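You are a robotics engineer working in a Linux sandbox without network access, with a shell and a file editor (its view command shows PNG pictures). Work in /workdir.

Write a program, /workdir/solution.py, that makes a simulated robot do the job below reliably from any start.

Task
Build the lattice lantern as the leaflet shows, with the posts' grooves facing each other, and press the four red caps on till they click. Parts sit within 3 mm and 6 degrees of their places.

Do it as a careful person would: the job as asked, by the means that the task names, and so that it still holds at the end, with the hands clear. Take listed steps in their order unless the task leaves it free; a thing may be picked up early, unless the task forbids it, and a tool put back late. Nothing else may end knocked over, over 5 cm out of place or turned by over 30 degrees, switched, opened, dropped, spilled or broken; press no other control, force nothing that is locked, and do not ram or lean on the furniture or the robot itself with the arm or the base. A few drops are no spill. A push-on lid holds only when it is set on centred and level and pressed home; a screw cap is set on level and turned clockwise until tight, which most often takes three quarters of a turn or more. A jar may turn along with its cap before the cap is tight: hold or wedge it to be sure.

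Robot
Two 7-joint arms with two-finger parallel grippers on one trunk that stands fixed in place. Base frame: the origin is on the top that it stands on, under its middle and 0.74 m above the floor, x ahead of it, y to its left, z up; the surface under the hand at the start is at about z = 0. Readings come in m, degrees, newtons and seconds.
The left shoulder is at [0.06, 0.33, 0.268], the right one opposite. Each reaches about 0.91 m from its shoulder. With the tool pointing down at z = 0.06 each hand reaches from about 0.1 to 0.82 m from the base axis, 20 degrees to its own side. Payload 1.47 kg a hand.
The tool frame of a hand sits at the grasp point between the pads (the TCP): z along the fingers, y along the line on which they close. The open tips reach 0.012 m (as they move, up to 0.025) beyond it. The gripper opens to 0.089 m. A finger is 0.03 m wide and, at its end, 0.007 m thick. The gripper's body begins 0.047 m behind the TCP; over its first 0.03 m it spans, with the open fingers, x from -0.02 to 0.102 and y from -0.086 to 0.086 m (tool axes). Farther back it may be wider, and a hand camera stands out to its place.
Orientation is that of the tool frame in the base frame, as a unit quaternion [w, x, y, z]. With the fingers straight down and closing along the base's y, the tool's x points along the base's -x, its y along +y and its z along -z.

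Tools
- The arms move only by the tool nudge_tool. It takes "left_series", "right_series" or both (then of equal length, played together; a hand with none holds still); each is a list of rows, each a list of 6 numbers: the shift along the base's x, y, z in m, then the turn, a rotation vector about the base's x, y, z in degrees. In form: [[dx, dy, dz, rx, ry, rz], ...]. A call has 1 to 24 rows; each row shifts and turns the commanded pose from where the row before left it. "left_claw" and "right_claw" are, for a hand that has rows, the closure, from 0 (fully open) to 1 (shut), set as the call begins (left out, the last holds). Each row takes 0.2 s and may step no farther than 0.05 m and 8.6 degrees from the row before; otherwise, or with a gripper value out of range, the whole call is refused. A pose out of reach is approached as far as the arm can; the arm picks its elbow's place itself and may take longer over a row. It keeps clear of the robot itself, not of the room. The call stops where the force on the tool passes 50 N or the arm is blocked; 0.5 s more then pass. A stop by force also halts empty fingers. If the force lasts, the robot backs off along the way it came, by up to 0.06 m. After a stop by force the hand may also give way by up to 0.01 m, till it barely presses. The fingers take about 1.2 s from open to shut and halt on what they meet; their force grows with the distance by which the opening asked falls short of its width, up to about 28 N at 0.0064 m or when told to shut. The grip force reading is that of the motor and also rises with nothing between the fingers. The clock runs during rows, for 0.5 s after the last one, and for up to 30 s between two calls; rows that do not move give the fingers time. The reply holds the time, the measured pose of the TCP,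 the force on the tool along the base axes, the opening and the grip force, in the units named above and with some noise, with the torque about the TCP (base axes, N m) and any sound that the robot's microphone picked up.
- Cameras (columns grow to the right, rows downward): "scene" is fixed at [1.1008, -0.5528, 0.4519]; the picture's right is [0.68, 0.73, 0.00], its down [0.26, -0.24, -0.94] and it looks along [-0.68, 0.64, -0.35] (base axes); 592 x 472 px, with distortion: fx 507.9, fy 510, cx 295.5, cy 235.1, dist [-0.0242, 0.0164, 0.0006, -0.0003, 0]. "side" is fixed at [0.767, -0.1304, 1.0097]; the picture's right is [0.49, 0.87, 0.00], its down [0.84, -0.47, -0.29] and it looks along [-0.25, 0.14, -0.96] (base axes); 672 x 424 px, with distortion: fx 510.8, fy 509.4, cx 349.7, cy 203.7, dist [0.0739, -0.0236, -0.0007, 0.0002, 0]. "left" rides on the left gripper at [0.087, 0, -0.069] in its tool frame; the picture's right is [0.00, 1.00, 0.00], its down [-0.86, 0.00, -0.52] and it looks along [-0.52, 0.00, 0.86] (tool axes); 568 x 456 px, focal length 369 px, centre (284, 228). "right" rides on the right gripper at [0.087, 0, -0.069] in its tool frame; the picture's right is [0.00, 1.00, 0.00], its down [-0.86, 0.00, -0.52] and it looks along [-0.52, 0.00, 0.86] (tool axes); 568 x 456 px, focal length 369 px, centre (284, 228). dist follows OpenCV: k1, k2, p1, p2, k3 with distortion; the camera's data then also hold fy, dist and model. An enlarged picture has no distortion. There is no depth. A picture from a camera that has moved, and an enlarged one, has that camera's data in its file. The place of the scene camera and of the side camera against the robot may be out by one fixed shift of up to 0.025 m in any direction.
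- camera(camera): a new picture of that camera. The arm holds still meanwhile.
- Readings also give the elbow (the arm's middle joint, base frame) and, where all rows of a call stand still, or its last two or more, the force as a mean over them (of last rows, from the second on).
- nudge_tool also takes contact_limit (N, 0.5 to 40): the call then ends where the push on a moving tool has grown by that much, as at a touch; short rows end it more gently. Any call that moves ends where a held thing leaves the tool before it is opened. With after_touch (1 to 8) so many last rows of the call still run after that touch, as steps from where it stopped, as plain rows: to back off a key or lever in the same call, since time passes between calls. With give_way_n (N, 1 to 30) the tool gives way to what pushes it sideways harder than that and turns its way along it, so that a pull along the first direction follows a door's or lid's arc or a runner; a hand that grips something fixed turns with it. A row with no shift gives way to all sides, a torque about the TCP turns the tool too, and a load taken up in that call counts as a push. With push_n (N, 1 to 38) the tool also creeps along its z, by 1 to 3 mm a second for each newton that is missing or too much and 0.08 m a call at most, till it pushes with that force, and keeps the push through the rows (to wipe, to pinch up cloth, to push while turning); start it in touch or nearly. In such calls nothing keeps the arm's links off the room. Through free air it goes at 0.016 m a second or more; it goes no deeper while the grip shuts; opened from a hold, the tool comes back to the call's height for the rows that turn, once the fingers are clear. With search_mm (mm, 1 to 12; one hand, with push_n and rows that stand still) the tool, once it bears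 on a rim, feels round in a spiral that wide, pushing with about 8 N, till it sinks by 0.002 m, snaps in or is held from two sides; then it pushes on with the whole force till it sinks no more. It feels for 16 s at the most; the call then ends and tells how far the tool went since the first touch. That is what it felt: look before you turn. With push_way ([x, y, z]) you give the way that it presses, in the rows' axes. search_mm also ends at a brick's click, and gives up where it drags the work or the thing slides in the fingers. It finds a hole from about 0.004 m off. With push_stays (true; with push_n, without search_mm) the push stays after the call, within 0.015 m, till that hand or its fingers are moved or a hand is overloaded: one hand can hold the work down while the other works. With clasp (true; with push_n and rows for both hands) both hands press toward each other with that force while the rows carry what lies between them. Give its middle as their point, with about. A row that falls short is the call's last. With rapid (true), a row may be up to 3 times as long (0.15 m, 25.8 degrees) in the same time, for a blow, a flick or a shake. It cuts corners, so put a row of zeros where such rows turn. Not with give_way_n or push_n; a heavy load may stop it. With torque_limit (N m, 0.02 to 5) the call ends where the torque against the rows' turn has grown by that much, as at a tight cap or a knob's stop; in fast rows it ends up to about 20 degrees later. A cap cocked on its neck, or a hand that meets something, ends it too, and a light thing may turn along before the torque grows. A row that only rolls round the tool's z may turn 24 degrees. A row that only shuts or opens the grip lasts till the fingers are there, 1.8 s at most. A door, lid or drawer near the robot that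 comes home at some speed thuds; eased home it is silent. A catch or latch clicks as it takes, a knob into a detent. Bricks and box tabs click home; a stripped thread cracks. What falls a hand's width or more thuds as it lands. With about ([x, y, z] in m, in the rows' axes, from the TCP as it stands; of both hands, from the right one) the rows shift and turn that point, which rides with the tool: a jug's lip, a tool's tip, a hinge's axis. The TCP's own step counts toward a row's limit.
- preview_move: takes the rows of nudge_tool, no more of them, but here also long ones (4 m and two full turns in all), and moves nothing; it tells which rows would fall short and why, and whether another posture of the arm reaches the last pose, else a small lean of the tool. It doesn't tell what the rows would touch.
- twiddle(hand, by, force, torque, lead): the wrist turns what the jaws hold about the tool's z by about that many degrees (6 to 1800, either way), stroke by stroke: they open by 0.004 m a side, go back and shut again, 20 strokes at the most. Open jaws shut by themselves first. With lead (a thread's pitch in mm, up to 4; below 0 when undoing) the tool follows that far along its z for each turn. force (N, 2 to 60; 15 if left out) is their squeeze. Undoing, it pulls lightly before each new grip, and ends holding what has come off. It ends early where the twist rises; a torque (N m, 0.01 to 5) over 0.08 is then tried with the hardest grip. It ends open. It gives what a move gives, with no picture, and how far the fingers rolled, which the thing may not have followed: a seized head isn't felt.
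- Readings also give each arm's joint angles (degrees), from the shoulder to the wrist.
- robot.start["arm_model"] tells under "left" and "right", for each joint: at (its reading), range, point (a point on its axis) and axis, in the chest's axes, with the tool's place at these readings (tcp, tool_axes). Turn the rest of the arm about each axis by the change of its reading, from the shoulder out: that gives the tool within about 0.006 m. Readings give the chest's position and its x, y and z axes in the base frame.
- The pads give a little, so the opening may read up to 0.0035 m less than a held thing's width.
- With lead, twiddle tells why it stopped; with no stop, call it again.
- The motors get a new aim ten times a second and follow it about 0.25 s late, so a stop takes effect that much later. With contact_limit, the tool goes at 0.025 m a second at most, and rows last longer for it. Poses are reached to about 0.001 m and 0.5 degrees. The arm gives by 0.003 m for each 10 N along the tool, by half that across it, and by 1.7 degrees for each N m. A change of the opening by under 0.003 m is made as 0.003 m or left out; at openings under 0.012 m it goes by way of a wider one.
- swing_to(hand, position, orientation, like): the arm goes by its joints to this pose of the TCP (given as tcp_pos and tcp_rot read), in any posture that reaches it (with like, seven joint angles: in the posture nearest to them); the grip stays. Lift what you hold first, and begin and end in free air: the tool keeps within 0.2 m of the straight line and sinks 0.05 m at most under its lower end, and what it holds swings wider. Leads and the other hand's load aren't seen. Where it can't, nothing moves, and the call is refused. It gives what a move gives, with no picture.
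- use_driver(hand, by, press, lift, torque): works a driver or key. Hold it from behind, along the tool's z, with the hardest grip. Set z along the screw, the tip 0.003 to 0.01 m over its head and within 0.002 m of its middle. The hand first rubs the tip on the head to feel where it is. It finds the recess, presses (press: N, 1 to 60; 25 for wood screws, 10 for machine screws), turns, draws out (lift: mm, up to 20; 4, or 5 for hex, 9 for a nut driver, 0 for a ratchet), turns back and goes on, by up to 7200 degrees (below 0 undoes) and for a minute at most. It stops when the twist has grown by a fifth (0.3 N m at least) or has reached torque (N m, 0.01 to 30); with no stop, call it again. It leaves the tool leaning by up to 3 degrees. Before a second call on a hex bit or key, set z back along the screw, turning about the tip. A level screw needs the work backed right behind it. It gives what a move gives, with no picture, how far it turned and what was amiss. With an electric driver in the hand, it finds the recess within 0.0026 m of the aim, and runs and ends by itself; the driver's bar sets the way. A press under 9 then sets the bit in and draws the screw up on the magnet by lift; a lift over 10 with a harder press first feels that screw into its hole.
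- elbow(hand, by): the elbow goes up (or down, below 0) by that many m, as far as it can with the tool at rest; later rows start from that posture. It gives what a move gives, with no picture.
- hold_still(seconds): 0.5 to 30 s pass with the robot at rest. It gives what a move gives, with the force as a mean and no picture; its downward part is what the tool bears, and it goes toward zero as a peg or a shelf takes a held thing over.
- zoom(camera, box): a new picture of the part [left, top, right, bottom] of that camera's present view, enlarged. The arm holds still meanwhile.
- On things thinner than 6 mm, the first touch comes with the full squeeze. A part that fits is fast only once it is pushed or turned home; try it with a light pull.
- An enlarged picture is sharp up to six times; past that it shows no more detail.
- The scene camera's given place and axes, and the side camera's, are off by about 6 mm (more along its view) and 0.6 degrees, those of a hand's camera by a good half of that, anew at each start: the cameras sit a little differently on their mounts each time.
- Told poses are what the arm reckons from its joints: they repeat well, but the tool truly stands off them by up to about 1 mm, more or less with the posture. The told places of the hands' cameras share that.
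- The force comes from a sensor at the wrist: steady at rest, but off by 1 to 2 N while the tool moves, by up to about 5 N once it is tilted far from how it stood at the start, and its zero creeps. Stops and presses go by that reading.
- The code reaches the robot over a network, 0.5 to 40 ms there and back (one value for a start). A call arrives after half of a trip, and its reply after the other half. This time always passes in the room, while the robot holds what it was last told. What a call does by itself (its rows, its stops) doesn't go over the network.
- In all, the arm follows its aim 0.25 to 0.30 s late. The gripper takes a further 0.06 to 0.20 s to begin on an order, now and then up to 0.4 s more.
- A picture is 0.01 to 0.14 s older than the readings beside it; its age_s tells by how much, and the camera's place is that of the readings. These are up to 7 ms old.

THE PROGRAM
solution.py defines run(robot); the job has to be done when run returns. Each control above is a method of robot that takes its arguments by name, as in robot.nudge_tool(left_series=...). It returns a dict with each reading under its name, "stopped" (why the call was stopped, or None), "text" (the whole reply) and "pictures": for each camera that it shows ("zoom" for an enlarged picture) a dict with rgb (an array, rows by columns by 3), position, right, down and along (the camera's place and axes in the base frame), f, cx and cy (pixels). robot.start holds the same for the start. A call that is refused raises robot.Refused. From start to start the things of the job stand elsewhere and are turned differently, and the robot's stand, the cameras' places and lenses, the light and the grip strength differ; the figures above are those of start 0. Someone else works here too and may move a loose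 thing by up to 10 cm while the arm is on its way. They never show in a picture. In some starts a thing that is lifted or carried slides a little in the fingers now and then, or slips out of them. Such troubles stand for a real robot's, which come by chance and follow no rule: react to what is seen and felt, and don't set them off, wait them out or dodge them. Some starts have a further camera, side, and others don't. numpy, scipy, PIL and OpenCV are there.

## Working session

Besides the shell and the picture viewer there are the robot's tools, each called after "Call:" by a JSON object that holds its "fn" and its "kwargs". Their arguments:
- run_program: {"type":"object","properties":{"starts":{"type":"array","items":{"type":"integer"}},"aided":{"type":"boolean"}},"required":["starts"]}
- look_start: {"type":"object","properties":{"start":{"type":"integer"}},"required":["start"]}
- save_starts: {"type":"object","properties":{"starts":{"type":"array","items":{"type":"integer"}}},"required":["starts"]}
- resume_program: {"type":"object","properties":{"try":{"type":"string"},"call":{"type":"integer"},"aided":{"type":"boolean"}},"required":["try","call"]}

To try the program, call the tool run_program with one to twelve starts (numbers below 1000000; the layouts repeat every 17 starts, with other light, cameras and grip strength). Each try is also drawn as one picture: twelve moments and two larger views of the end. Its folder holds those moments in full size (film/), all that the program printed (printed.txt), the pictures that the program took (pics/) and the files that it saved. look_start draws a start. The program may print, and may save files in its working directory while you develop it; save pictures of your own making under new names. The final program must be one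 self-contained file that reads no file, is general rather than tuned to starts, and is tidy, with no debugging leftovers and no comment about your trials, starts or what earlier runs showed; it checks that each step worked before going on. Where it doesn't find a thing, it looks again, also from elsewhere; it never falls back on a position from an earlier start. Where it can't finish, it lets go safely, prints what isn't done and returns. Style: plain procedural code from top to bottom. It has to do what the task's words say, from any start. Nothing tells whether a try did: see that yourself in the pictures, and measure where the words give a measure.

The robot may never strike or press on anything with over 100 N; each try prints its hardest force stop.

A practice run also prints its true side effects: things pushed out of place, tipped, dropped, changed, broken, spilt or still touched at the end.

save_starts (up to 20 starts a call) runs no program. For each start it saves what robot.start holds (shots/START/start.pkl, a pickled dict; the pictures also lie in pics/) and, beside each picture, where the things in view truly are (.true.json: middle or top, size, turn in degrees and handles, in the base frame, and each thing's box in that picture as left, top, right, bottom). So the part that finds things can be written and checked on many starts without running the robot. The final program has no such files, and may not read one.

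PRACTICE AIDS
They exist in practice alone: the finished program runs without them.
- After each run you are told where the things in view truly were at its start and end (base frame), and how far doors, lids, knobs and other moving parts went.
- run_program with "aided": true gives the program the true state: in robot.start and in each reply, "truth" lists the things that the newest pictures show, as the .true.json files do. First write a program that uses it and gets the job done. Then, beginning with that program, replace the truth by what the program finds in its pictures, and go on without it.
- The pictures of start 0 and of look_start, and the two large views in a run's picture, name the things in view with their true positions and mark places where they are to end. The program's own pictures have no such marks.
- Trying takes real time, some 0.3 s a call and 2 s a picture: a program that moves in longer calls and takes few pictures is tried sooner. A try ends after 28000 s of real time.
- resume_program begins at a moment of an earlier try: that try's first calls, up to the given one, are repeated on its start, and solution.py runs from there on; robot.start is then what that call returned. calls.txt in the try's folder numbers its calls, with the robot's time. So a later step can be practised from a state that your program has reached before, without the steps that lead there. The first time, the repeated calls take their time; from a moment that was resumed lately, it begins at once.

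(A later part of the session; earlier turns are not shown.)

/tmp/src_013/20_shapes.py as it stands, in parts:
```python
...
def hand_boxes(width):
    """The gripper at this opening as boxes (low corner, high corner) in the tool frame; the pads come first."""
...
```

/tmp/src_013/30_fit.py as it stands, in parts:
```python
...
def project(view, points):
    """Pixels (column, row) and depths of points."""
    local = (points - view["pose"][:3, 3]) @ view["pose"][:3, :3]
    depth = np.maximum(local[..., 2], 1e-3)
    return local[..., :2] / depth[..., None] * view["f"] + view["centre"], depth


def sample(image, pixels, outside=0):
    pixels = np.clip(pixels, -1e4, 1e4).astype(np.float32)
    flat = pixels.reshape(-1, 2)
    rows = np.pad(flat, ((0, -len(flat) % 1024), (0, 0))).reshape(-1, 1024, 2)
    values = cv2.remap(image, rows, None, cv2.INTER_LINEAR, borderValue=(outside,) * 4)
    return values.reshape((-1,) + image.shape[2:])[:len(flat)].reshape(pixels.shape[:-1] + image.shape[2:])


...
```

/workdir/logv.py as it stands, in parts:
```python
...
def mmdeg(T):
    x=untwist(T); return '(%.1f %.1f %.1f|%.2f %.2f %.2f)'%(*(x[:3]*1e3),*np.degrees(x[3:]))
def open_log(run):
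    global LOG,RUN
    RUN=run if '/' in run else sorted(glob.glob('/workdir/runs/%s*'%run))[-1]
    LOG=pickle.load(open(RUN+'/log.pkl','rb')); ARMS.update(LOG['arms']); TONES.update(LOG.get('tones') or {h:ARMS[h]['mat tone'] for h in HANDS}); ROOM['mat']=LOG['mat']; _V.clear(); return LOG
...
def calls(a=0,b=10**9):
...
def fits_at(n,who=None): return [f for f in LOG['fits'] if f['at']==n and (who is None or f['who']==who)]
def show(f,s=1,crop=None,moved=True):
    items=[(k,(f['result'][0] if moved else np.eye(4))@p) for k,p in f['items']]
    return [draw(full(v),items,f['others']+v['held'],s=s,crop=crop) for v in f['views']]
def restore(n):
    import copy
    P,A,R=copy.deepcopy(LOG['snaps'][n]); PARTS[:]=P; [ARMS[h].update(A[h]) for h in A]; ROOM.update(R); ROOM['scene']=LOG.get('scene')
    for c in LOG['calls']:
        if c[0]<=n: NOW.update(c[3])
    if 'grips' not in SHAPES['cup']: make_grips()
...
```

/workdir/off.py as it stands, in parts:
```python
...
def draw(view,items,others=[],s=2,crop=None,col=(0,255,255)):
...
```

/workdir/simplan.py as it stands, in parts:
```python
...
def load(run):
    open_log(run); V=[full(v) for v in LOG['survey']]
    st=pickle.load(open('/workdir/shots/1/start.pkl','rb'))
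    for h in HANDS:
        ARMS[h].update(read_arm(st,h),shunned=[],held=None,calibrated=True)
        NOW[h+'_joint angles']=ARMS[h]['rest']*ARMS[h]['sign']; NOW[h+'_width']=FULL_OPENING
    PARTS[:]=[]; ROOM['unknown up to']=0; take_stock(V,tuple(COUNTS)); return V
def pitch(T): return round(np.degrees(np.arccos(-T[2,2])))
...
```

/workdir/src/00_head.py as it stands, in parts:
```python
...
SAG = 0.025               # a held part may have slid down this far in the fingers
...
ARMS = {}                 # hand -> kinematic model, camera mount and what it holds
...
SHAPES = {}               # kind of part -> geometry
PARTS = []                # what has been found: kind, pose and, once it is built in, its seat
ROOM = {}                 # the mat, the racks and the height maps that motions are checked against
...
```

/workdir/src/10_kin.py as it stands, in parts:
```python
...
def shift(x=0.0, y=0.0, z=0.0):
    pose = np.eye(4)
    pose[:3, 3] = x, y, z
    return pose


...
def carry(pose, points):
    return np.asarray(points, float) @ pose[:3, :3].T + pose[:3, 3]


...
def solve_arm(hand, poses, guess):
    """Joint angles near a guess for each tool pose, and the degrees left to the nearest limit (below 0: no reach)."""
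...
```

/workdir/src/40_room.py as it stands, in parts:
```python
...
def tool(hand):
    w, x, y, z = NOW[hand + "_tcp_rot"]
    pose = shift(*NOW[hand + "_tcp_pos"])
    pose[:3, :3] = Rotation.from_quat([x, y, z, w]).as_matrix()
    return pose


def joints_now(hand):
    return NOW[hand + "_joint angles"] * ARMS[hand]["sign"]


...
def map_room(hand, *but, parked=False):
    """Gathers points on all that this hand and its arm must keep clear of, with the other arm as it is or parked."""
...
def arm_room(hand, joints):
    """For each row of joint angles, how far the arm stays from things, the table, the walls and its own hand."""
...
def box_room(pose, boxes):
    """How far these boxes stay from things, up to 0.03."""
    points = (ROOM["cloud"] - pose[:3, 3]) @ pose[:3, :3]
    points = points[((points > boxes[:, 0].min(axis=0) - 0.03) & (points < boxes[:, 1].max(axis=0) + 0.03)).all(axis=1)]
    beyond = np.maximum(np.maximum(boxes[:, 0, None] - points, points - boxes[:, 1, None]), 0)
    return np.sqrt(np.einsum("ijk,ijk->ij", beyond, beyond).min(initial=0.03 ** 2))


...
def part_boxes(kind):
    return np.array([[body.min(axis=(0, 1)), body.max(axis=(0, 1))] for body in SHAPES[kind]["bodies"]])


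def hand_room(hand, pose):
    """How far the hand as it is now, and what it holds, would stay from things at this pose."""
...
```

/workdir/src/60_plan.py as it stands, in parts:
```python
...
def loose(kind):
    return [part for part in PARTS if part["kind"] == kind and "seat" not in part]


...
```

View /workdir/v/a.png

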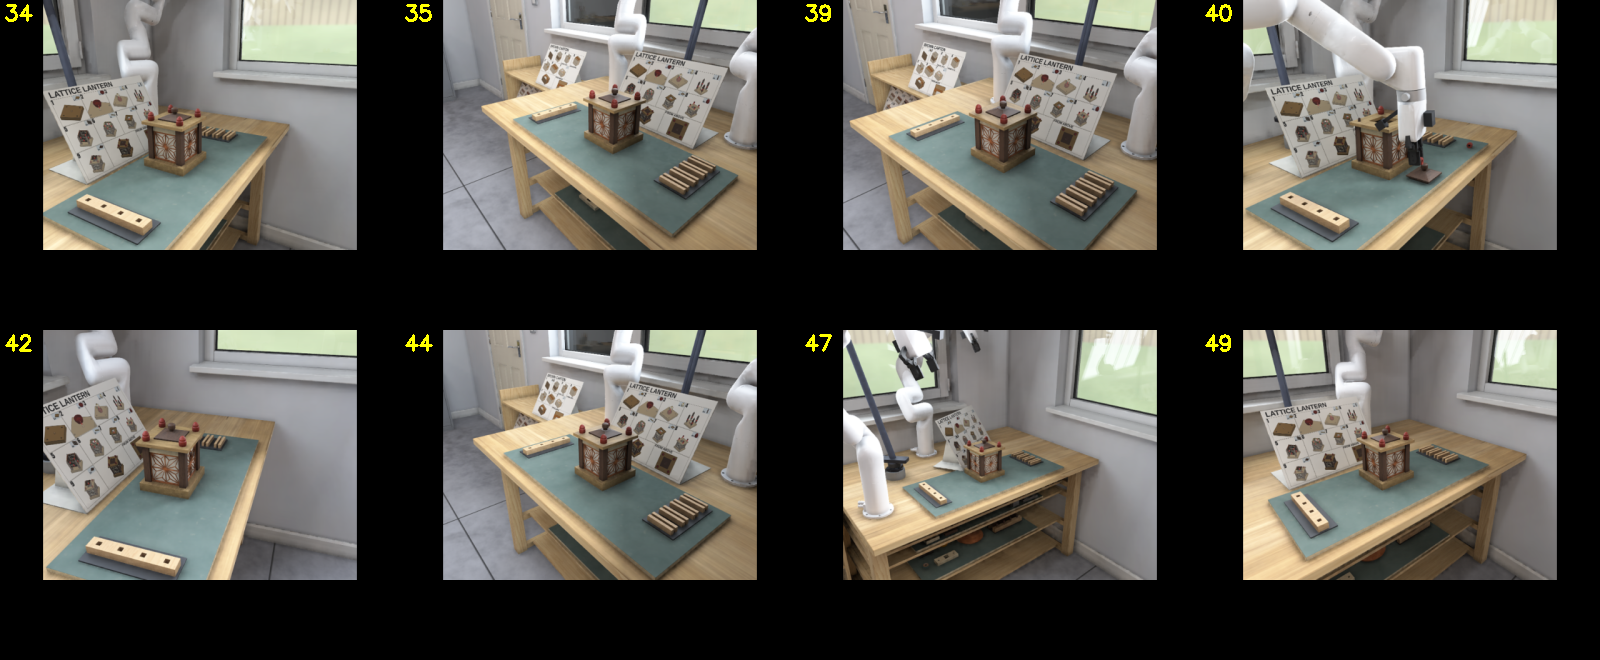

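```bash
cd /workdir && cat > /tmp/a.py <<'E'
exec(open('/workdir/logv.py').read())
open_log('020_start40'); calls(1001,1022); restore(1020)
h='right'; map_room(h)
T=tool(h); print(mmdeg(T), hand_room(h,T), arm_room(h,joints_now(h)))
for dz in (0,0.02,0.04,0.06,0.1,0.12): 
    P=shift(z=dz)@T; a=ARMS[h]; print(dz,hand_room(h,P), box_room(P,hand_boxes(0.02)), [box_room(shift(z=-s)@P@a['hold'],part_boxes('cap')) for s in (0,SAG)], arm_room(h,solve_arm(h,P,joints_now(h))[0]))
for p in PARTS: print(p['kind'],mmdeg(p['pose'])) if p['kind'] in('roof','cap','base') else 0
print('=====47'); open_log('020_start47'); calls(936,950)
E
python /tmp/a.py; sed -n '/^\[930 /,/^\[960 /p' runs/020_start47/dbg.txt | cut -c1-220
```

```text
1001 zoom s  
1002 swing r like [51, 10, 4, 86, -1, 85, 40] -> [363.2, 91.5, 338.6] F[-0.9, -0.2, 0.3] M[0.03, -0.13, -0.01] w88.8 q[50, 10, 4, 87, -1, 85, 40] 
1003 swing r like [27, 17, 17, 91, -8, 73, -58] -> [487.5, 34.0, 258.1] F[-1.0, -0.3, 0.4] M[0.05, -0.15, -0.01] w88.8 q[27, 17, 17, 91, -8, 73, -59] 
1004 swing r like [4, 25, 30, 95, -15, 60, -157] -> [582.6, -50.3, 189.2] F[-0.9, -0.4, 0.4] M[0.06, -0.13, -0.02] w88.8 q[4, 25, 30, 94, -15, 60, -157] 
1005 swing r like [3, 29, 30, 99, -19, 52, -154] -> [582.3, -50.0, 129.5] F[-0.9, -0.3, 0.3] M[0.05, -0.14, -0.02] w88.8 q[3, 30, 30, 99, -20, 53, -154] 
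1006 nudge r 2 rows sum [-6.4, 24.2, -0.1, 0.0, 0.0, 0.0] -> [575.9, -26.0, 130.2] F[-0.6, -0.6, 0.4] M[0.1, -0.09, -0.01] w88.8 
1007 nudge r 1 rows sum [0.0, 0.0, 0.0, 0.0, 0.0, 0.0] -> [575.9, -26.4, 130.2] F[-0.5, -0.1, 0.4] M[0.03, -0.08, -0.02] w88.8 
1008 zoom r  
1009 nudge r 3 rows sum [12.8, -47.8, -0.6, -0.0, 0.1, 0.1] -> [588.2, -73.9, 129.0] F[-1.0, -0.5, 0.1] M[0.08, -0.13, -0.01] w88.8 
1010 nudge r 1 rows sum [0.0, 0.0, 0.0, 0.0, 0.0, 0.0] -> [588.6, -74.0, 129.3] F[-0.7, 0.2, 0.2] M[0.0, -0.11, -0.02] w88.8 
1011 zoom r  
1012 nudge r 2 rows sum [-7.5, 23.2, 0.1, -0.1, -0.6, 0.1] -> [580.5, -50.3, 128.6] F[-0.6, -0.3, 0.2] M[0.06, -0.09, -0.01] w88.8 
1013 nudge r 1 rows sum [0.0, 0.0, 0.0, 0.0, 0.0, 0.0] right_claw=0.691 -> [581.1, -51.2, 128.9] F[-0.8, -0.2, 0.4] M[0.04, -0.11, -0.01] w26.7 
1014 nudge r 3 rows sum [3.6, 1.0, -44.4, -0.3, -0.2, -0.3] -> [585.1, -49.7, 84.2] F[-0.6, 0.2, 0.5] M[-0.02, -0.08, -0.01] w26.7 
1015 nudge r 1 rows sum [0.0, 0.0, 0.0, 0.0, 0.0, 0.0] -> [585.1, -49.9, 84.6] F[-0.7, -0.3, 0.4] M[0.06, -0.1, -0.01] w26.7 
1016 zoom r  
1017 nudge r 9 rows sum [2.9, 0.3, -40.9, 0.1, -0.1, 0.1] contact_limit=5 -> [587.4, -50.3, 44.0] F[-0.7, -0.2, 0.6] M[0.03, -0.1, -0.01] w26.7 
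1018 nudge r 3 rows sum [0.9, 0.7, -4.3, 0.1, -0.1, 0.1] contact_limit=5 -> [588.4, -49.3, 39.8] F[-0.9, -0.2, 0.5] M[0.03, -0.1, -0.01] w26.7 
1019 nudge r 1 rows sum [0.0, 0.0, 0.0, 0.0, 0.0, 0.0] right_claw=1.0 -> [588.3, -49.3, 39.6] F[-0.6, -0.3, 0.5] M[0.06, -0.08, -0.01] w20.1 
1020 nudge r 6 rows sum [0.0, 0.0, 71.2, 0.0, 0.0, 0.0] -> [588.4, -49.1, 111.2] F[-0.8, -0.2, 0.0] M[0.05, -0.11, -0.01] w20.1 
1021 nudge r 2 rows sum [0.0, 0.0, 0.0, 0.0, 0.0, 0.0] -> [588.4, -49.2, 110.8] F[-0.7, -0.4, 0.2] M[0.07, -0.1, -0.01] w20.1 
1022 nudge r 2 rows sum [0.0, 0.0, 0.0, 0.0, 0.0, 0.0] -> [588.4, -49.2, 110.9] F[-0.6, -0.5, 0.3] M[0.08, -0.09, -0.01] w20.1 
(588.4 -49.1 111.2|-22.79 173.70 0.35) 0.001935286198453224 [0.2]
0 0.001935286198453224 0.001935286198453224 [np.float64(0.03), np.float64(0.03)] [0.2]
0.02 0.017958117117854694 0.017958117117854694 [np.float64(0.03), np.float64(0.03)] [0.2]
0.04 0.03 0.03 [np.float64(0.03), np.float64(0.03)] [0.2]
0.06 0.03 0.03 [np.float64(0.03), np.float64(0.03)] [0.2]
0.1 0.03 0.03 [np.float64(0.03), np.float64(0.03)] [0.2]
0.12 0.03 0.03 [np.float64(0.03), np.float64(0.03)] [0.2]
base (426.4 21.1 11.8|0.10 0.12 0.73)
roof (575.4 20.9 12.5|0.16 -0.04 -0.01)
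cap (607.0 -44.7 24.2|12.01 -94.12 11.67)
cap (590.2 322.5 21.6|-63.13 -75.44 -60.87)
cap (372.5 74.2 166.4|-0.48 -0.66 76.19)
cap (479.6 75.4 166.8|-0.49 -1.73 90.48)
=====47
936 nudge l 3 rows sum [43.5, -24.7, -0.8, 0.0, 0.0, 0.0] -> [473.7, 132.4, 280.8] F[0.0, -0.3, 0.3] M[0.03, 0.01, 0.01] w88.8 
937 nudge l 1 rows sum [0.0, 0.0, 0.0, 0.0, 0.0, 0.0] -> [473.5, 132.8, 280.5] F[0.1, -0.6, 0.3] M[0.08, 0.02, 0.0] w88.8 
938 zoom l  
939 zoom s  
940 swing l like [11, 61, 0, 40, -2, 77, -134] -> [766.9, 207.3, 131.0] F[0.5, -0.8, 0.4] M[0.12, 0.1, 0.01] w88.8 q[10, 61, 1, 40, -3, 77, -133] 
941 nudge l 2 rows sum [-14.5, 20.3, -0.0, 0.0, 0.0, 0.0] -> [751.5, 227.2, 130.9] F[0.3, -0.7, -0.1] M[0.1, 0.07, 0.01] w88.8 
942 nudge l 1 rows sum [0.0, 0.0, 0.0, 0.0, 0.0, 0.0] -> [751.9, 227.2, 131.3] F[0.1, -0.7, 0.2] M[0.09, 0.04, 0.01] w88.8 
943 zoom l  
944 nudge l 2 rows sum [22.0, -29.7, -0.3, -0.0, 0.1, 0.0] -> [766.3, 202.8, 145.8] F[-0.8, -0.8, -0.3] M[0.12, -0.06, -0.02] w88.8 mething outside); the commanded pose is now the measured one
945 swing l like [26, 64, -36, 41, 32, 83, -73] -> [740.9, 171.9, 117.3] F[0.3, -0.2, 0.2] M[0.02, 0.06, 0.01] w88.8 q[25, 64, -33, 41, 30, 83, -72] 
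946 swing l like [24, 55, 0, 50, 0, 74, 2] -> [695.6, 41.4, 132.0] F[0.2, -0.2, 0.1] M[0.01, 0.05, 0.01] w88.8 q[24, 55, 0, 50, 0, 75, 2] 
947 nudge l 2 rows sum [-9.5, -23.1, -0.1, 0.0, 0.0, 0.0] -> [686.3, 17.9, 131.7] F[-0.1, -0.5, 0.5] M[0.07, 0.0, 0.01] w88.8 
948 nudge l 1 rows sum [0.0, 0.0, 0.0, 0.0, 0.0, 0.0] -> [686.2, 18.0, 131.7] F[-0.1, -0.4, 0.4] M[0.05, 0.01, 0.02] w88.8 
949 zoom l  
950 nudge l 3 rows sum [18.9, 46.5, 0.4, 0.1, -0.1, 0.0] -> [704.8, 64.8, 132.4] F[0.3, -0.5, 0.5] M[0.07, 0.05, 0.01] w88.8 
[930 1208s] pressed cap left by 0.5183 proud 1.0895 [-8.8  6.5 46.1] 1
[938 1216s] lantern ('(0.8 -0.5 1.4|-0.00 0.00 0.35)', 0.95) ('(0.8 -0.5 1.4|-0.00 -0.00 0.35)', 0.95)
[939 1216s]   scene (-0.2 -0.4 -1.0|0.00 0.00 -0.00) 0.8857
[939 1216s] seated cap [-0.1 -0.3  0.4] 0.6122 [(1.75, 0.8, 0), (1.7, 0.81, 0.05), (1.55, 0.81, 0.2)] 
[939 1216s] -- checkpoint
[939 1216s] FETCH cap left seat 2 cost 5.3223 hold (-18.0 0.0 17.0|0.00 90.00 0.00) open 0.0444
[944 1240s] STOPPED nudge_tool stopped in row 2 (left hand): the arm was blocked (upper arm on something outside); the commanded pose is now the measured one
[944 1240s] NEAR LEAFLET -0.0026 [-27.3  73.9  71.3  32.3 -64.3  91.5 148.2]
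[944 1240s] SETBACK the arm was stopped on its way
[944 1240s] -- checkpoint
[944 1240s] FETCH cap left seat 0 cost 5.7599 hold (18.0 -0.0 17.0|127.28 -0.00 -127.28) open 0.0444
[952 1263s]    scores cap [(1.72, 0), (1.68, 0), (1.2, 0), (0.52, 0.1), (1.02, 0.1)]
[952 1263s] measured cap (712.6 34.2 24.5|-17.54 -89.06 -17.45) -> (712.8 35.1 26.3|-15.06 -94.36 -12.75) 
[957 1268s] last look 1.8496 0.9512
[960 1274s] gripped 0.02 off [ 0.   0.8 -0.5  0.1  0.1 -0.1] [0.1, -0.4, 0.1]
```

```bash
cd /workdir && sed -n '/^\[92[0-9] /,/^\[1005 /p' runs/020_start34/dbg.txt | cut -c1-300 | grep -vE "lantern|host|scene|checkpoint"; echo; sed -n '/^\[122 /,/^\[330 /p' runs/020_start42/dbg.txt | cut -c1-300 | grep -vE "lantern|host|scene|checkpoint|stock (post|panel|rail|cap|roof|frame)" | head -70
```

```text
[923 1224s] seated cap [-1.1  1.1  0.6] 1.1804 [(1.64, 0.71, 0), (1.57, 0.69, 0.05), (1.45, 0.71, 0.2)] 
[923 1224s] FETCH cap left seat 3 cost 3.6942 hold (-18.0 0.0 17.0|0.00 90.00 0.00) open 0.0444
[931 1254s]    scores cap [(1.72, 0), (1.28, 0), (1.01, 0), (0.59, 0.1), (1.69, 0.1), (1.09, 0.1)]
[931 1254s] measured cap (630.9 373.4 25.0|-43.37 -87.37 -39.86) -> (631.7 375.0 24.8|-42.72 -87.37 -37.27) 
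[936 1258s] last look 1.6949 0.9355
[939 1263s] gripped 0.0199 off [ 0.2  0.   0.1 -0.   0.   0.1] [0.8, -0.4, 0.4]
[941 1266s] DELIVER cap seat 3 rise 0.002 q [ -1.  17.   0. 125. -66. 108. 145.]
[951 1281s] seat cap sights [4.4 1.4 0. ] moved [-0.6  1.1 -0.4] 0.2205 base 
[955 1284s] hold cap ('(-0.4 0.3 0.9|0.04 11.08 -0.36)', 0.62, 0.31) ('(0.3 -0.1 0.3|0.02 -0.01 -0.13)', 0.54, 0.19) (-0.0 0.2 0.0|-0.06 0.03 -0.16) 0.3043 
[955 1284s] SETBACK the cap is not seen in the hand
[956 1286s] DELIVER cap seat 3 rise 0.004 q [ 31.   7. -30. 139. -74.  96. 146.]
[964 1294s] seat cap sights [4.4 1.7 0. ] moved [-0.6  1.1 -0.4] 0.2205 base 
[968 1297s] hold cap ('(2.8 -0.2 -2.0|0.04 6.12 -0.15)', 0.5, 0.27) ('(0.2 0.0 0.4|-0.01 -0.48 -0.12)', 0.39, 0.06) (-0.1 -0.1 0.1|0.01 -0.04 -0.03) 0.3056 
[968 1297s] SETBACK the cap is not seen in the hand
[969 1298s] DELIVER cap seat 3 rise 0.004 q [ 32.  33. -30. 139. 100. -75. -13.]
[971 1300s] REFUSED swing_to a move was refused: it found no way there; nothing moved
[982 1319s] seat cap sights [4.2 2.  0. ] moved [-0.6  1.3 -0.2] -0.0737 base 
[986 1322s] hold cap ('(9.8 0.0 6.2|-0.00 -13.33 -0.01)', 0.99, 0.41) ('(-0.3 0.1 -2.1|-0.01 -0.26 -0.01)', 0.4, 0.1) (0.1 0.0 -0.1|0.00 0.01 -0.01) 0.3953 
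[986 1322s] SETBACK the cap is not seen in the hand
[987 1323s] LAY DOWN (367.5 -173.3 22.2|-100.84 -41.77 -100.84) 0.0
[992 1350s] hold cap ('(2.1 0.1 19.9|-0.03 11.58 0.85)', 0.96, 0.43) ('(5.4 0.1 11.0|-0.01 -18.13 0.35)', 0.95, 0.41) (-0.0 0.0 -0.0|-0.02 0.17 -0.05) 0.3951 
[996 1359s] FETCH cap right seat 1 cost 4.6398 hold (-18.0 0.0 17.0|0.00 90.00 0.00) open 0.0444
[1005 1388s]    scores cap [(1.88, 0), (1.2, 0.1), (1.11, 0), (0.42, 0), (1.07, 0.2), (1.04, 0.1)]

[122 183s] seated cup [-0.5  0.  -0.4] 0.3746 [(1.88, 0.93, 0), (1.82, 0.93, 0.05), (1.68, 0.93, 0.2)] 
[122 183s] SETBACK no candle can be gripped where it lies
[148 212s] stock candle 1 of 1 (679.0 -115.7 21.9|-127.77 -7.56 125.76)
[148 212s]    grooves [ 16.   9.  -6. -24.]
[148 212s]    grooves [ 17.   6. -12.   2.]
[148 212s]    grooves [ 18.  22. -10.  -9.]
[148 212s]    grooves [  7.  14. -19.  12.]
[148 212s] FETCH candle right seat 0 cost 3.7394 hold (17.7 -0.0 31.9|166.30 -0.00 -68.88) open 0.062
[155 244s]    scores candle [(1.41, 0), (1.03, 0), (0.92, 0.1), (0.17, 0.1), (1.31, 0.1), (0.94, 0.1), (0.82, 0.2)]
[155 244s] measured candle (679.0 -115.7 21.9|2.37 -90.98 2.33) -> (679.1 -118.4 18.8|-0.15 -90.45 0.51) 
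[155 244s] SETBACK the candle lies otherwise than it seemed
[155 244s] FETCH candle right seat 0 cost 4.0398 hold (17.7 0.0 35.9|166.30 -0.00 -68.88) open 0.062
[162 251s]    scores candle [(1.4, 0), (0.85, 0.1), (0.7, 0), (0.22, 0.1), (1.3, 0.1), (0.77, 0.2), (0.59, 0.1)]
[162 251s] measured candle (679.1 -118.4 18.8|0.19 -90.45 0.18) -> (678.8 -118.5 19.4|-0.62 -89.68 0.93) 
[167 255s] last look 0.4732 0.6842
[170 261s] gripped 0.0377 off [-0.7  0.8  0.1 -0.2 -0.   0.2] [0.5, -0.1, 0.7]
[172 264s] DELIVER candle seat 0 rise 0.006 q [26. 30.  0. 94. 36. 86. 44.]
[173 264s] REFUSED swing_to a move was refused: it found no way there; nothing moved
[173 264s] REFUSED swing_to a move was refused: it found no way there; nothing moved
[182 275s] seat candle sights [16.8 14.9 13.5] moved [-0.5 -0.1 -0.2] -0.296 base 
[186 278s] hold candle ('(-0.4 -0.0 -0.8|0.15 -1.01 -0.64)', 0.83, 0.79) ('(-0.2 0.0 -1.1|0.15 -1.75 -0.72)', 0.63, 0.71) (0.0 0.0 -0.1|0.03 -0.23 -0.10) 0.7955 
[189 283s] SETBACK the candle met something above its seat
[190 284s] DELIVER candle seat 0 rise 0.008 q [ 61.  28.   0.  96. -37.  83. -44.]
[199 296s] seat candle sights [16.9 15.1 13.7] moved [-0.4  0.1  0.1] -0.4694 base 
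[203 299s] hold candle ('(-0.5 -0.3 1.1|0.15 2.19 -0.22)', 0.59, 0.51) ('(-0.3 -0.2 1.0|0.19 3.21 -0.02)', 0.49, 0.53) (0.1 -0.0 -0.1|0.00 0.72 0.16) 0.5298 
[206 305s] SETBACK the candle met something above its seat
[207 306s] DELIVER candle seat 0 rise 0.008 q [26. 31.  0. 93. 37. 88. 44.]
[216 316s] seat candle sights [16.8 14.8 13.5] moved [-0.4  0.   0.1] 0.17 base 
[220 318s] hold candle ('(0.5 -0.0 -0.9|0.16 -2.01 -0.68)', 0.73, 0.68) ('(1.0 0.3 -1.8|0.06 -2.97 -0.25)', 0.72, 0.79) (0.4 0.3 -0.8|-0.11 -0.80 0.42) 0.7895 
[223 324s] SETBACK the candle met something above its seat
[224 325s] DELIVER candle seat 0 rise 0.008 q [27. 30.  0. 94. 35. 85. 45.]
[232 332s] seat candle sights [17.  15.  13.7] moved [-0.5 -0.   0.2] -0.3587 base 
[236 335s] hold candle ('(0.1 0.1 -0.4|0.01 -0.57 -0.16)', 0.79, 0.76) ('(0.2 0.1 -0.5|-0.05 -0.77 -0.26)', 0.67, 0.76) (0.0 0.0 -0.1|-0.00 -0.16 -0.05) 0.7576 
[239 341s] SETBACK the candle met something above its seat
[240 342s] DELIVER candle seat 0 rise 0.008 q [27. 29.  0. 94. 35. 85. 46.]
[248 349s] seat candle sights [17.1 15.2 13.8] moved [-0.5 -0.   0.1] 0.1577 base 
[252 352s] hold candle ('(0.0 0.1 0.0|0.09 0.23 -0.44)', 0.7, 0.65) ('(-0.3 -0.0 0.6|0.18 0.39 -1.89)', 0.56, 0.63) (0.1 -0.1 -0.4|-0.09 -0.59 0.44) 0.6769 
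[255 357s] SETBACK the candle met something above its seat
[256 358s] LAY DOWN (570.5 -129.1 12.0|0.00 0.00 -45.00) 0.0
[260 379s] hold candle ('(0.4 0.0 -0.8|0.15 0.64 -0.56)', 0.75, 0.71) ('(0.5 -0.1 -1.0|0.02 0.48 0.26)', 0.62, 0.71) (0.0 0.0 -0.0|0.07 0.11 -0.22) 0.7121 
[264 388s] FETCH candle right seat 0 cost 0.3667 hold (0.0 -0.0 39.3|90.00 -155.88 -0.00) open 0.062
[272 402s]    scores candle [(0.05, 0)]
[272 402s] measured candle (570.5 -129.1 12.0|0.00 0.00 0.00) -> 
[272 402s] SETBACK the candle is not where it was
[298 432s] stock candle 1 of 1 (565.3 -78.2 17.0|7.51 -8.58 0.04)
[298 432s]    grooves [ 18.  32.  -6. -16.]
[298 432s]    grooves [ 10.  -2. -12.   9.]
[298 432s]    grooves [13. 20. -9. -9.]
[298 432s]    grooves [ 9. 27. -3.  2.]
[298 432s] FETCH candle right seat 0 cost 0.8024 hold (0.0 -0.0 39.3|-173.87 -46.59 0.00) open 0.062
[305 463s]    scores candle [(1.71, 0.1), (1.46, 0.1), (1.1, 0), (1.05, 0), (0.66, 0.1), (0.55, 0.1), (1.3, 0.2), (1.05, 0.1)]
[305 463s] measured candle (565.3 -78.2 17.0|7.55 -8.54 -0.56) -> (560.7 -65.6 32.5|60.98 77.45 -68.39) 
[305 463s] SETBACK the candle lies otherwise than it seemed
[305 463s] FETCH candle right seat 0 cost 3.187 hold (-21.7 0.0 26.8|0.00 120.00 0.00) open 0.062
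[312 471s]    scores candle [(1.36, 0), (0.87, 0), (0.53, 0.1), (0.32, 0.1), (1.26, 0.1), (0.84, 0.1), (0.51, 0.2)]
[312 471s] measured candle (560.7 -65.6 32.5|75.08 -66.23 74.16) -> (561.5 -66.9 32.6|74.84 -66.47 74.42) 
[317 476s] last look 0.5651 0.875
[320 481s] gripped 0.0372 off [ 0.2  0.2 -0.1 -0.2  0.  -0.1] [0.1, 0.5, 0.5]
[322 484s] DELIVER candle seat 0 rise 0.008 q [  22.   40.    0.   86.   44.   98. -140.]
[332 497s] seat candle sights [10.4  0.   8.9] moved [-0.5 -0.   0.1] 0.325 base 
[336 500s] hold candle ('(0.6 0.0 0.5|-0.08 0.64 0.11)', 1.65, 0.87) ('(0.7 0.0 0.4|-0.44 0.68 0.28)', 1.53, 0.86) (0.1 -0.0 -0.1|-0.08 0.05 0.05) 0.8649 
[342 510s] feel (0, 0) off [ 0.4 -0.1  0.1  0.1 -0.1  0.2] sunk 6.5678 force [-0.2 -0.1 -0.5] [-11.  -8.   7.]
[344 512s] push 5 short 0.2192 force [ 0.  -0.1 -0.3]
[355 521s] seated candle [ 0.4 -0.6 -0.7] 1.4097 [(1.44, 0.88, 0), (1.25, 0.89, 0.2), (1.1, 0.63, 0.05)] 
[355 521s] FETCH post right seat 3 cost 0.169 hold (0.0 -0.0 103.0|127.28 -127.28 -0.00) open 0.044
[364 533s]    scores post [(1.89, 0), (1.71, 0), (1.04, 0.2), (0.8, 0.2), (0.68, 0.2), (0.53, 0.2), (0.32, 0.2), (0.26, 0.2), (0.15, 0.2), (0.13, 0.2), (0.91, 0.3)]
[364 533s]    grooves [ 23.   8. -16. -25.]
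[364 533s] measured post (547.0 -304.2 34.9|-0.26 -0.19 91.12) -> (545.7 -304.1 36.1|0.11 -0.24 89.86) 
[369 539s] last look 0.1503 0.9583
[372 544s] gripped 0.02 off [-0.1  0.2 -0.2 -0.3 -0.2 -0. ] [-0.2, 0.0, 0.7]
```

```bash
cd /workdir && cat > /tmp/a.py <<'E'
exec(open('/workdir/logv.py').read())
open_log('020_start34'); T=[]
for n in (955,968,986,992):
    f=fits_at(n,'measure_hold')[0]; T+=[cv2.resize(x,(400,320)) for x in show(f)]
open_log('020_start42')
for n,w in ((162,'scored_fits'),(186,'measure_hold')):
    f=fits_at(n,w)[0]; T+=[cv2.resize(x,(400,320)) for x in show(f)]
while len(T)%4: T.append(T[0]*0)
cv2.imwrite('v/a.png',np.vstack([np.hstack(T[i:i+4]) for i in range(0,len(T),4)]))
E
python /tmp/a.py
```

```text
(no output)
```

View /workdir/v/a.png

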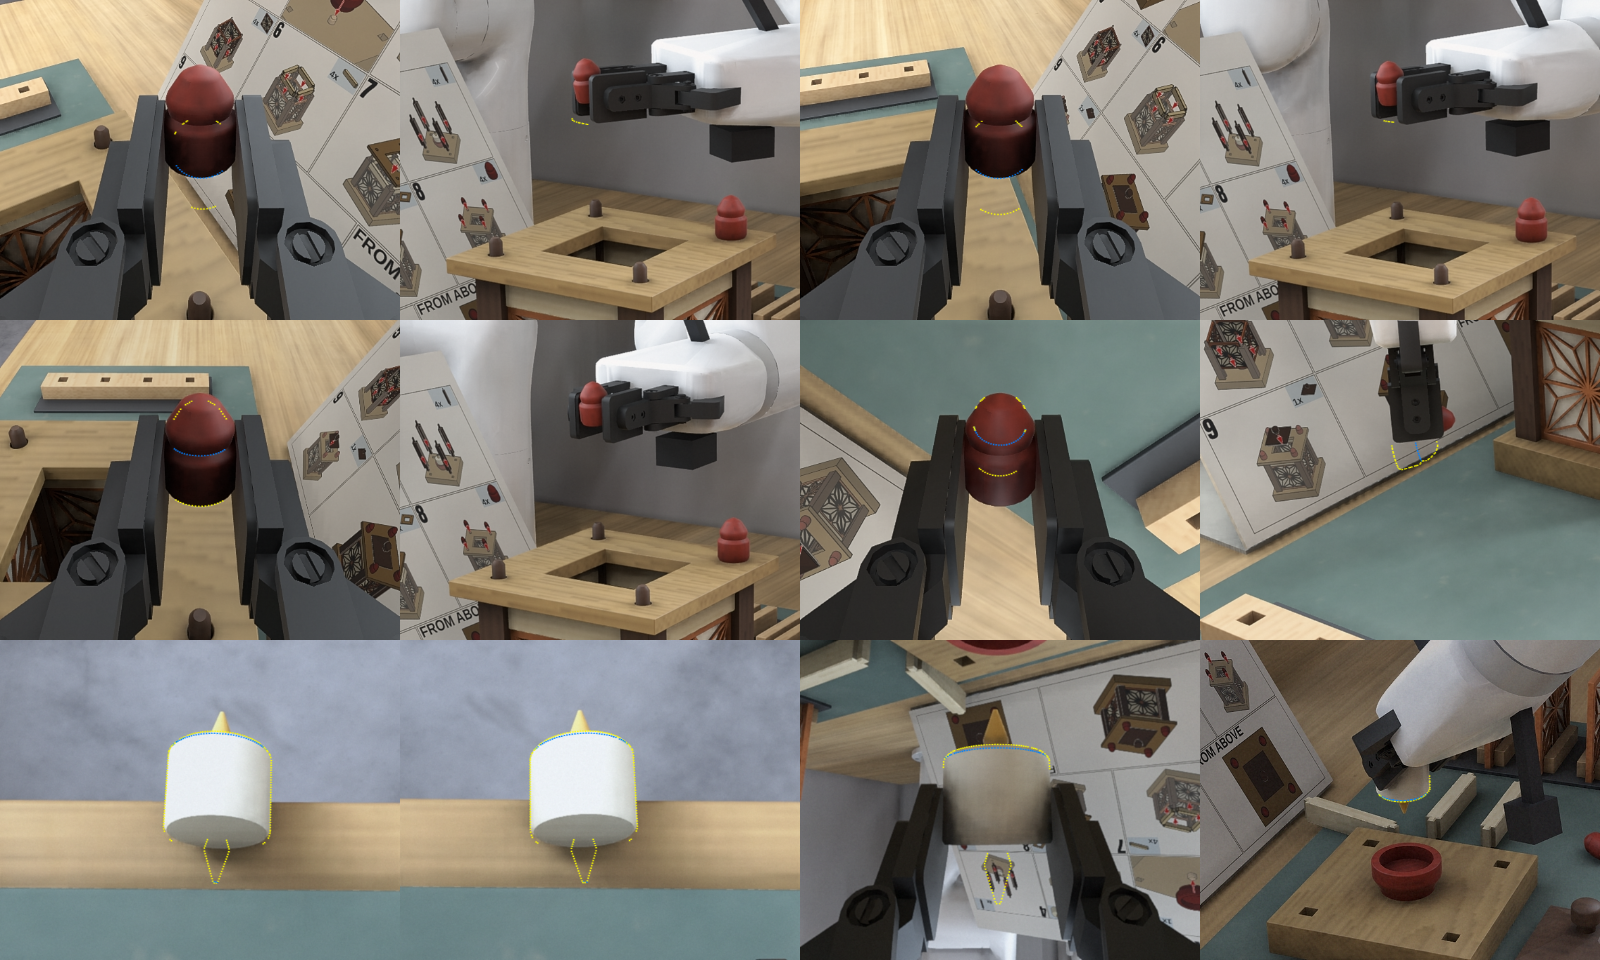

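```bash
cd /workdir && sed -i "s/PARTS\[:\]=\[\]; ROOM\['unknown up to'\]=0;/PARTS[:]=[]; ROOM['unknown up to']=0; ROOM['doubted']=[];/" simplan.py && cat > /tmp/a.py <<'E'
exec(open('/workdir/simplan.py').read().split("if __name__")[0])
T=[]
for r in ('011_start4','011_start7','011_start12'):
    V=load(r)
    for p in loose('rail'):
        if abs(p['pose'][2,2])<0.8:
            m=carry(p['pose'],SHAPES['rail']['middle']); print(r,mmdeg(p['pose']),m*1e3,'mat',carry(inv(ROOM['mat']),m)*1e3,'axis',p['pose'][:3,:3].round(2).T.tolist(), 'leaflet',carry(inv(loose('leaflet')[0]['pose']),m)*1e3)
            vs=sorted([v for v in V if sample(v['clear'],project(v,m[None])[0])[0]>0.9],key=lambda v:norm(project(v,m[None])[0]-v['centre']))[:3]
            for v in vs:
                im=draw(v,[('rail',p['pose'])],s=3); c=(project(v,m[None])[0][0]*3).astype(int); im=np.pad(im,((200,200),(250,250),(0,0))); T.append(im[c[1]:c[1]+400,c[0]:c[0]+500])
            while len(T)%3: T.append(T[0]*0)
cv2.imwrite('v/a.png',np.vstack([np.hstack(T[i:i+3]) for i in range(0,len(T),3)]))
E
python /tmp/a.py
```

```text
011_start7 (267.7 48.0 7.1|67.62 75.13 72.84) [277.66  49.08   6.77] mat [-186.01  129.24    6.77] axis [[-0.11, 0.99, 0.0], [0.03, 0.0, 1.0], [0.99, 0.11, -0.03]] leaflet [10.87 80.31  3.37]
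```

View /workdir/v/a.png

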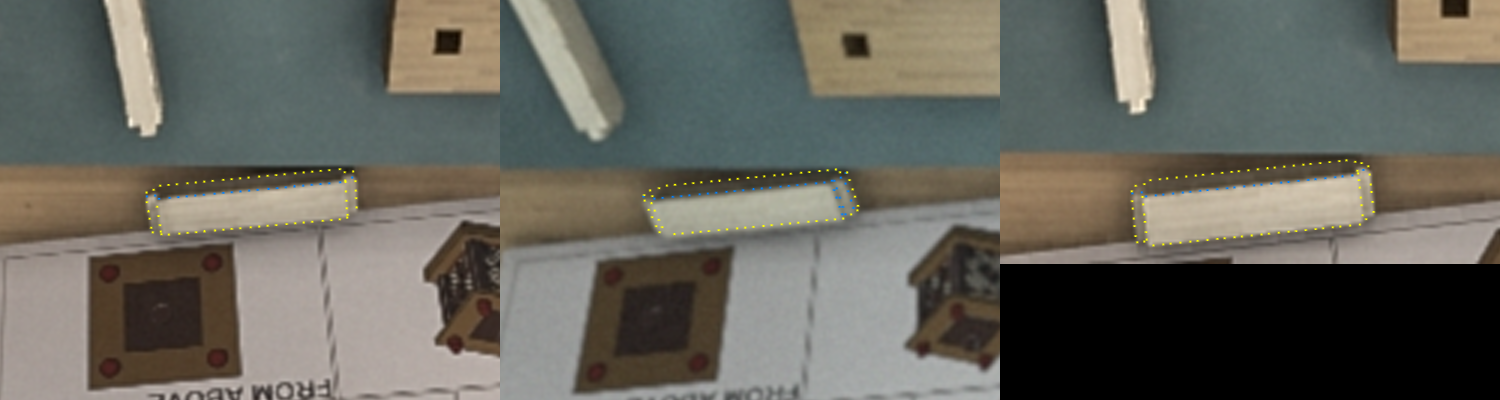

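```bash
cd /workdir && cat > /tmp/a.py <<'E'
exec(open('/workdir/simplan.py').read().split("if __name__")[0])
T=[]
for r,at in (('011_start4',(642,219)),('011_start12',(329,144))):
    V=load(r); print(r,len(loose('rail')),mmdeg(ROOM['mat']),[t for t in LOG['calls'][-1][3].get('truth',[]) if 'rail' in t['name']])
    for p in loose('rail'):
        m=carry(p['pose'],SHAPES['rail']['middle']); print(mmdeg(p['pose']),m*1e3,'mat',carry(inv(ROOM['mat']),m)*1e3,'axis',p['pose'][:3,:3].round(2).T.tolist(), 'leaflet',carry(inv(loose('leaflet')[0]['pose']),m)*1e3)
    m=np.r_[at,7]/1e3
    vs=sorted([v for v in V if sample(v['clear'],project(v,m[None])[0])[0]>0.9],key=lambda v:norm(project(v,m[None])[0]-v['centre']))[:3]
    for v in vs:
        im=draw(v,[('rail',p['pose']) for p in loose('rail')],s=3); c=(project(v,m[None])[0][0]*3).astype(int); im=np.pad(im,((200,200),(250,250),(0,0))); T.append(im[c[1]:c[1]+400,c[0]:c[0]+500])
    while len(T)%3: T.append(T[0]*0)
cv2.imwrite('v/a.png',np.vstack([np.hstack(T[i:i+3]) for i in range(0,len(T),3)]))
E
python /tmp/a.py; python - <<'E'
import json,glob
for s in (4,7,12):
    for f in sorted(glob.glob('/workdir/shots/%d/pics/*.true.json'%s))[:4]:
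        d=json.load(open(f)); d=d if isinstance(d,list) else d.get('things',d)
        for t in d:
            if 'rail' in t['name'] and t.get('centre',t.get('middle'))[2]<0.015: print(s,f[-22:],t)
E
```

```text
011_start4 4 (463.3 15.7 0.0|0.00 0.00 -0.25) [{'name': 'maple rail', 'centre': [0.337, 0.213, 0.022], 'size': [0.097, 0.013, 0.02], 'yaw': 53.0, 'tilt': 0, 'foot_top_z': [0.012, 0.032]}, {'name': 'maple rail', 'centre': [0.394, 0.18, 0.022], 'size': [0.097, 0.013, 0.02], 'yaw': 90.0, 'tilt': 0, 'foot_top_z': [0.012, 0.032]}, {'name': 'maple rail', 'centre': [0.442, 0.18, 0.022], 'size': [0.097, 0.013, 0.02], 'yaw': 90.0, 'tilt': 0, 'foot_top_z': [0.012, 0.032]}, {'name': 'maple rail', 'centre': [0.641, 0.219, 0.007], 'size': [0.097, 0.013, 0.02], 'yaw': -89.0, 'tilt': 90, 'foot_top_z': [0.0, 0.013]}]
(336.6 214.2 12.6|2.55 -0.08 52.58) [336.8  213.77  22.62] mat [-127.37  197.55   22.62] axis [[0.61, 0.79, 0.02], [-0.79, 0.61, 0.04], [0.02, -0.04, 1.0]] leaflet [ 70.75 181.14  18.07]
(393.6 180.7 11.9|-0.20 -0.45 89.90) [393.54 180.67  21.87] mat [-70.49 164.7   21.87] axis [[0.0, 1.0, 0.0], [-1.0, 0.0, -0.01], [-0.01, -0.0, 1.0]] leaflet [127.56 148.19  16.56]
(441.6 180.4 11.8|-0.48 -0.56 89.90) [441.53 180.39  21.84] mat [-22.51 164.62  21.84] axis [[0.0, 1.0, 0.0], [-1.0, 0.0, -0.01], [-0.01, -0.0, 1.0]] leaflet [175.54 148.02  15.81]
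(640.2 219.0 -1.6|6.18 6.84 90.19) [641.63 219.07   8.28] mat [177.43 204.18   8.28] axis [[-0.01, 1.0, -0.01], [-0.99, -0.01, 0.14], [0.14, 0.01, 0.99]] leaflet [375.32 187.17  -0.85]
011_start12 4 (515.8 171.9 0.0|0.00 0.00 0.00) [{'name': 'maple rail', 'centre': [0.398, 0.335, 0.022], 'size': [0.097, 0.013, 0.02], 'yaw': 90.0, 'tilt': 0, 'foot_top_z': [0.012, 0.032]}, {'name': 'maple rail', 'centre': [0.33, 0.143, 0.007], 'size': [0.097, 0.013, 0.02], 'yaw': -92.0, 'tilt': 90, 'foot_top_z': [0.0, 0.013]}, {'name': 'maple rail', 'centre': [0.472, 0.346, 0.022], 'size': [0.097, 0.013, 0.02], 'yaw': 120.0, 'tilt': 0, 'foot_top_z': [0.012, 0.032]}, {'name': 'maple rail', 'centre': [0.57, 0.321, 0.022], 'size': [0.097, 0.013, 0.02], 'yaw': -171.0, 'tilt': 0, 'foot_top_z': [0.012, 0.032]}]
(398.9 336.7 12.7|1.10 0.47 90.06) [399.07 336.59  22.66] mat [-116.77  164.68   22.66] axis [[-0.0, 1.0, 0.01], [-1.0, -0.0, 0.02], [0.02, -0.01, 1.0]] leaflet [ 80.57 259.47  17.32]
(570.9 323.0 12.4|1.29 -0.30 9.06) [570.85 322.8   22.43] mat [ 55.01 150.9   22.43] axis [[0.99, 0.16, 0.01], [-0.16, 0.99, 0.02], [-0.0, -0.02, 1.0]] leaflet [252.65 250.24  14.81]
(473.2 347.8 12.3|0.43 -1.28 119.92) [473.12 347.64  22.33] mat [-42.72 175.73  22.33] axis [[-0.5, 0.87, 0.01], [-0.87, -0.5, -0.01], [-0.0, -0.02, 1.0]] leaflet [154.3  272.48  15.95]
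(328.5 144.6 2.5|1.64 -1.65 87.06) [328.5  144.23  12.48] mat [-187.34  -27.67   12.48] axis [[0.05, 1.0, 0.04], [-1.0, 0.05, 0.0], [-0.0, -0.04, 1.0]] leaflet [15.01 65.28  8.71]
4 ics/000_left.true.json {'name': 'maple rail', 'centre': [0.641, 0.219, 0.007], 'size': [0.097, 0.013, 0.02], 'yaw': -89.0, 'tilt': 90, 'foot_top_z': [0.0, 0.013], 'box': [209, 285, 278, 299]}
4 cs/000_right.true.json {'name': 'maple rail', 'centre': [0.641, 0.219, 0.007], 'size': [0.097, 0.013, 0.02], 'yaw': -89.0, 'tilt': 90, 'foot_top_z': [0.0, 0.013], 'box': [468, 293, 543, 307]}
4 cs/000_scene.true.json {'name': 'maple rail', 'centre': [0.641, 0.219, 0.007], 'size': [0.097, 0.013, 0.02], 'yaw': -89.0, 'tilt': 90, 'foot_top_z': [0.0, 0.013], 'box': [422, 293, 457, 314]}
4 ics/000_side.true.json {'name': 'maple rail', 'centre': [0.641, 0.219, 0.007], 'size': [0.097, 0.013, 0.02], 'yaw': -89.0, 'tilt': 90, 'foot_top_z': [0.0, 0.013], 'box': [432, 255, 479, 268]}
7 ics/000_left.true.json {'name': 'maple rail', 'centre': [0.273, 0.049, 0.007], 'size': [0.097, 0.013, 0.02], 'yaw': -83.0, 'tilt': 90, 'foot_top_z': [0.0, 0.013], 'box': [153, 0, 233, 11]}
7 cs/000_right.true.json {'name': 'maple rail', 'centre': [0.273, 0.049, 0.007], 'size': [0.097, 0.013, 0.02], 'yaw': -83.0, 'tilt': 90, 'foot_top_z': [0.0, 0.013]}
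7 cs/000_scene.true.json {'name': 'maple rail', 'centre': [0.273, 0.049, 0.007], 'size': [0.097, 0.013, 0.02], 'yaw': -83.0, 'tilt': 90, 'foot_top_z': [0.0, 0.013], 'box': [246, 251, 278, 270]}
7 ics/000_side.true.json {'name': 'maple rail', 'centre': [0.273, 0.049, 0.007], 'size': [0.097, 0.013, 0.02], 'yaw': -83.0, 'tilt': 90, 'foot_top_z': [0.0, 0.013], 'box': [422, 133, 461, 151]}
12 ics/000_left.true.json {'name': 'maple rail', 'centre': [0.33, 0.143, 0.007], 'size': [0.097, 0.013, 0.02], 'yaw': -92.0, 'tilt': 90, 'foot_top_z': [0.0, 0.013], 'box': [0, 4, 33, 36]}
12 cs/000_right.true.json {'name': 'maple rail', 'centre': [0.33, 0.143, 0.007], 'size': [0.097, 0.013, 0.02], 'yaw': -92.0, 'tilt': 90, 'foot_top_z': [0.0, 0.013]}
12 cs/000_scene.true.json {'name': 'maple rail', 'centre': [0.33, 0.143, 0.007], 'size': [0.097, 0.013, 0.02], 'yaw': -92.0, 'tilt': 90, 'foot_top_z': [0.0, 0.013], 'box': [183, 289, 229, 312]}
12 ics/000_side.true.json {'name': 'maple rail', 'centre': [0.33, 0.143, 0.007], 'size': [0.097, 0.013, 0.02], 'yaw': -92.0, 'tilt': 90, 'foot_top_z': [0.0, 0.013], 'box': [376, 137, 407, 162]}
```

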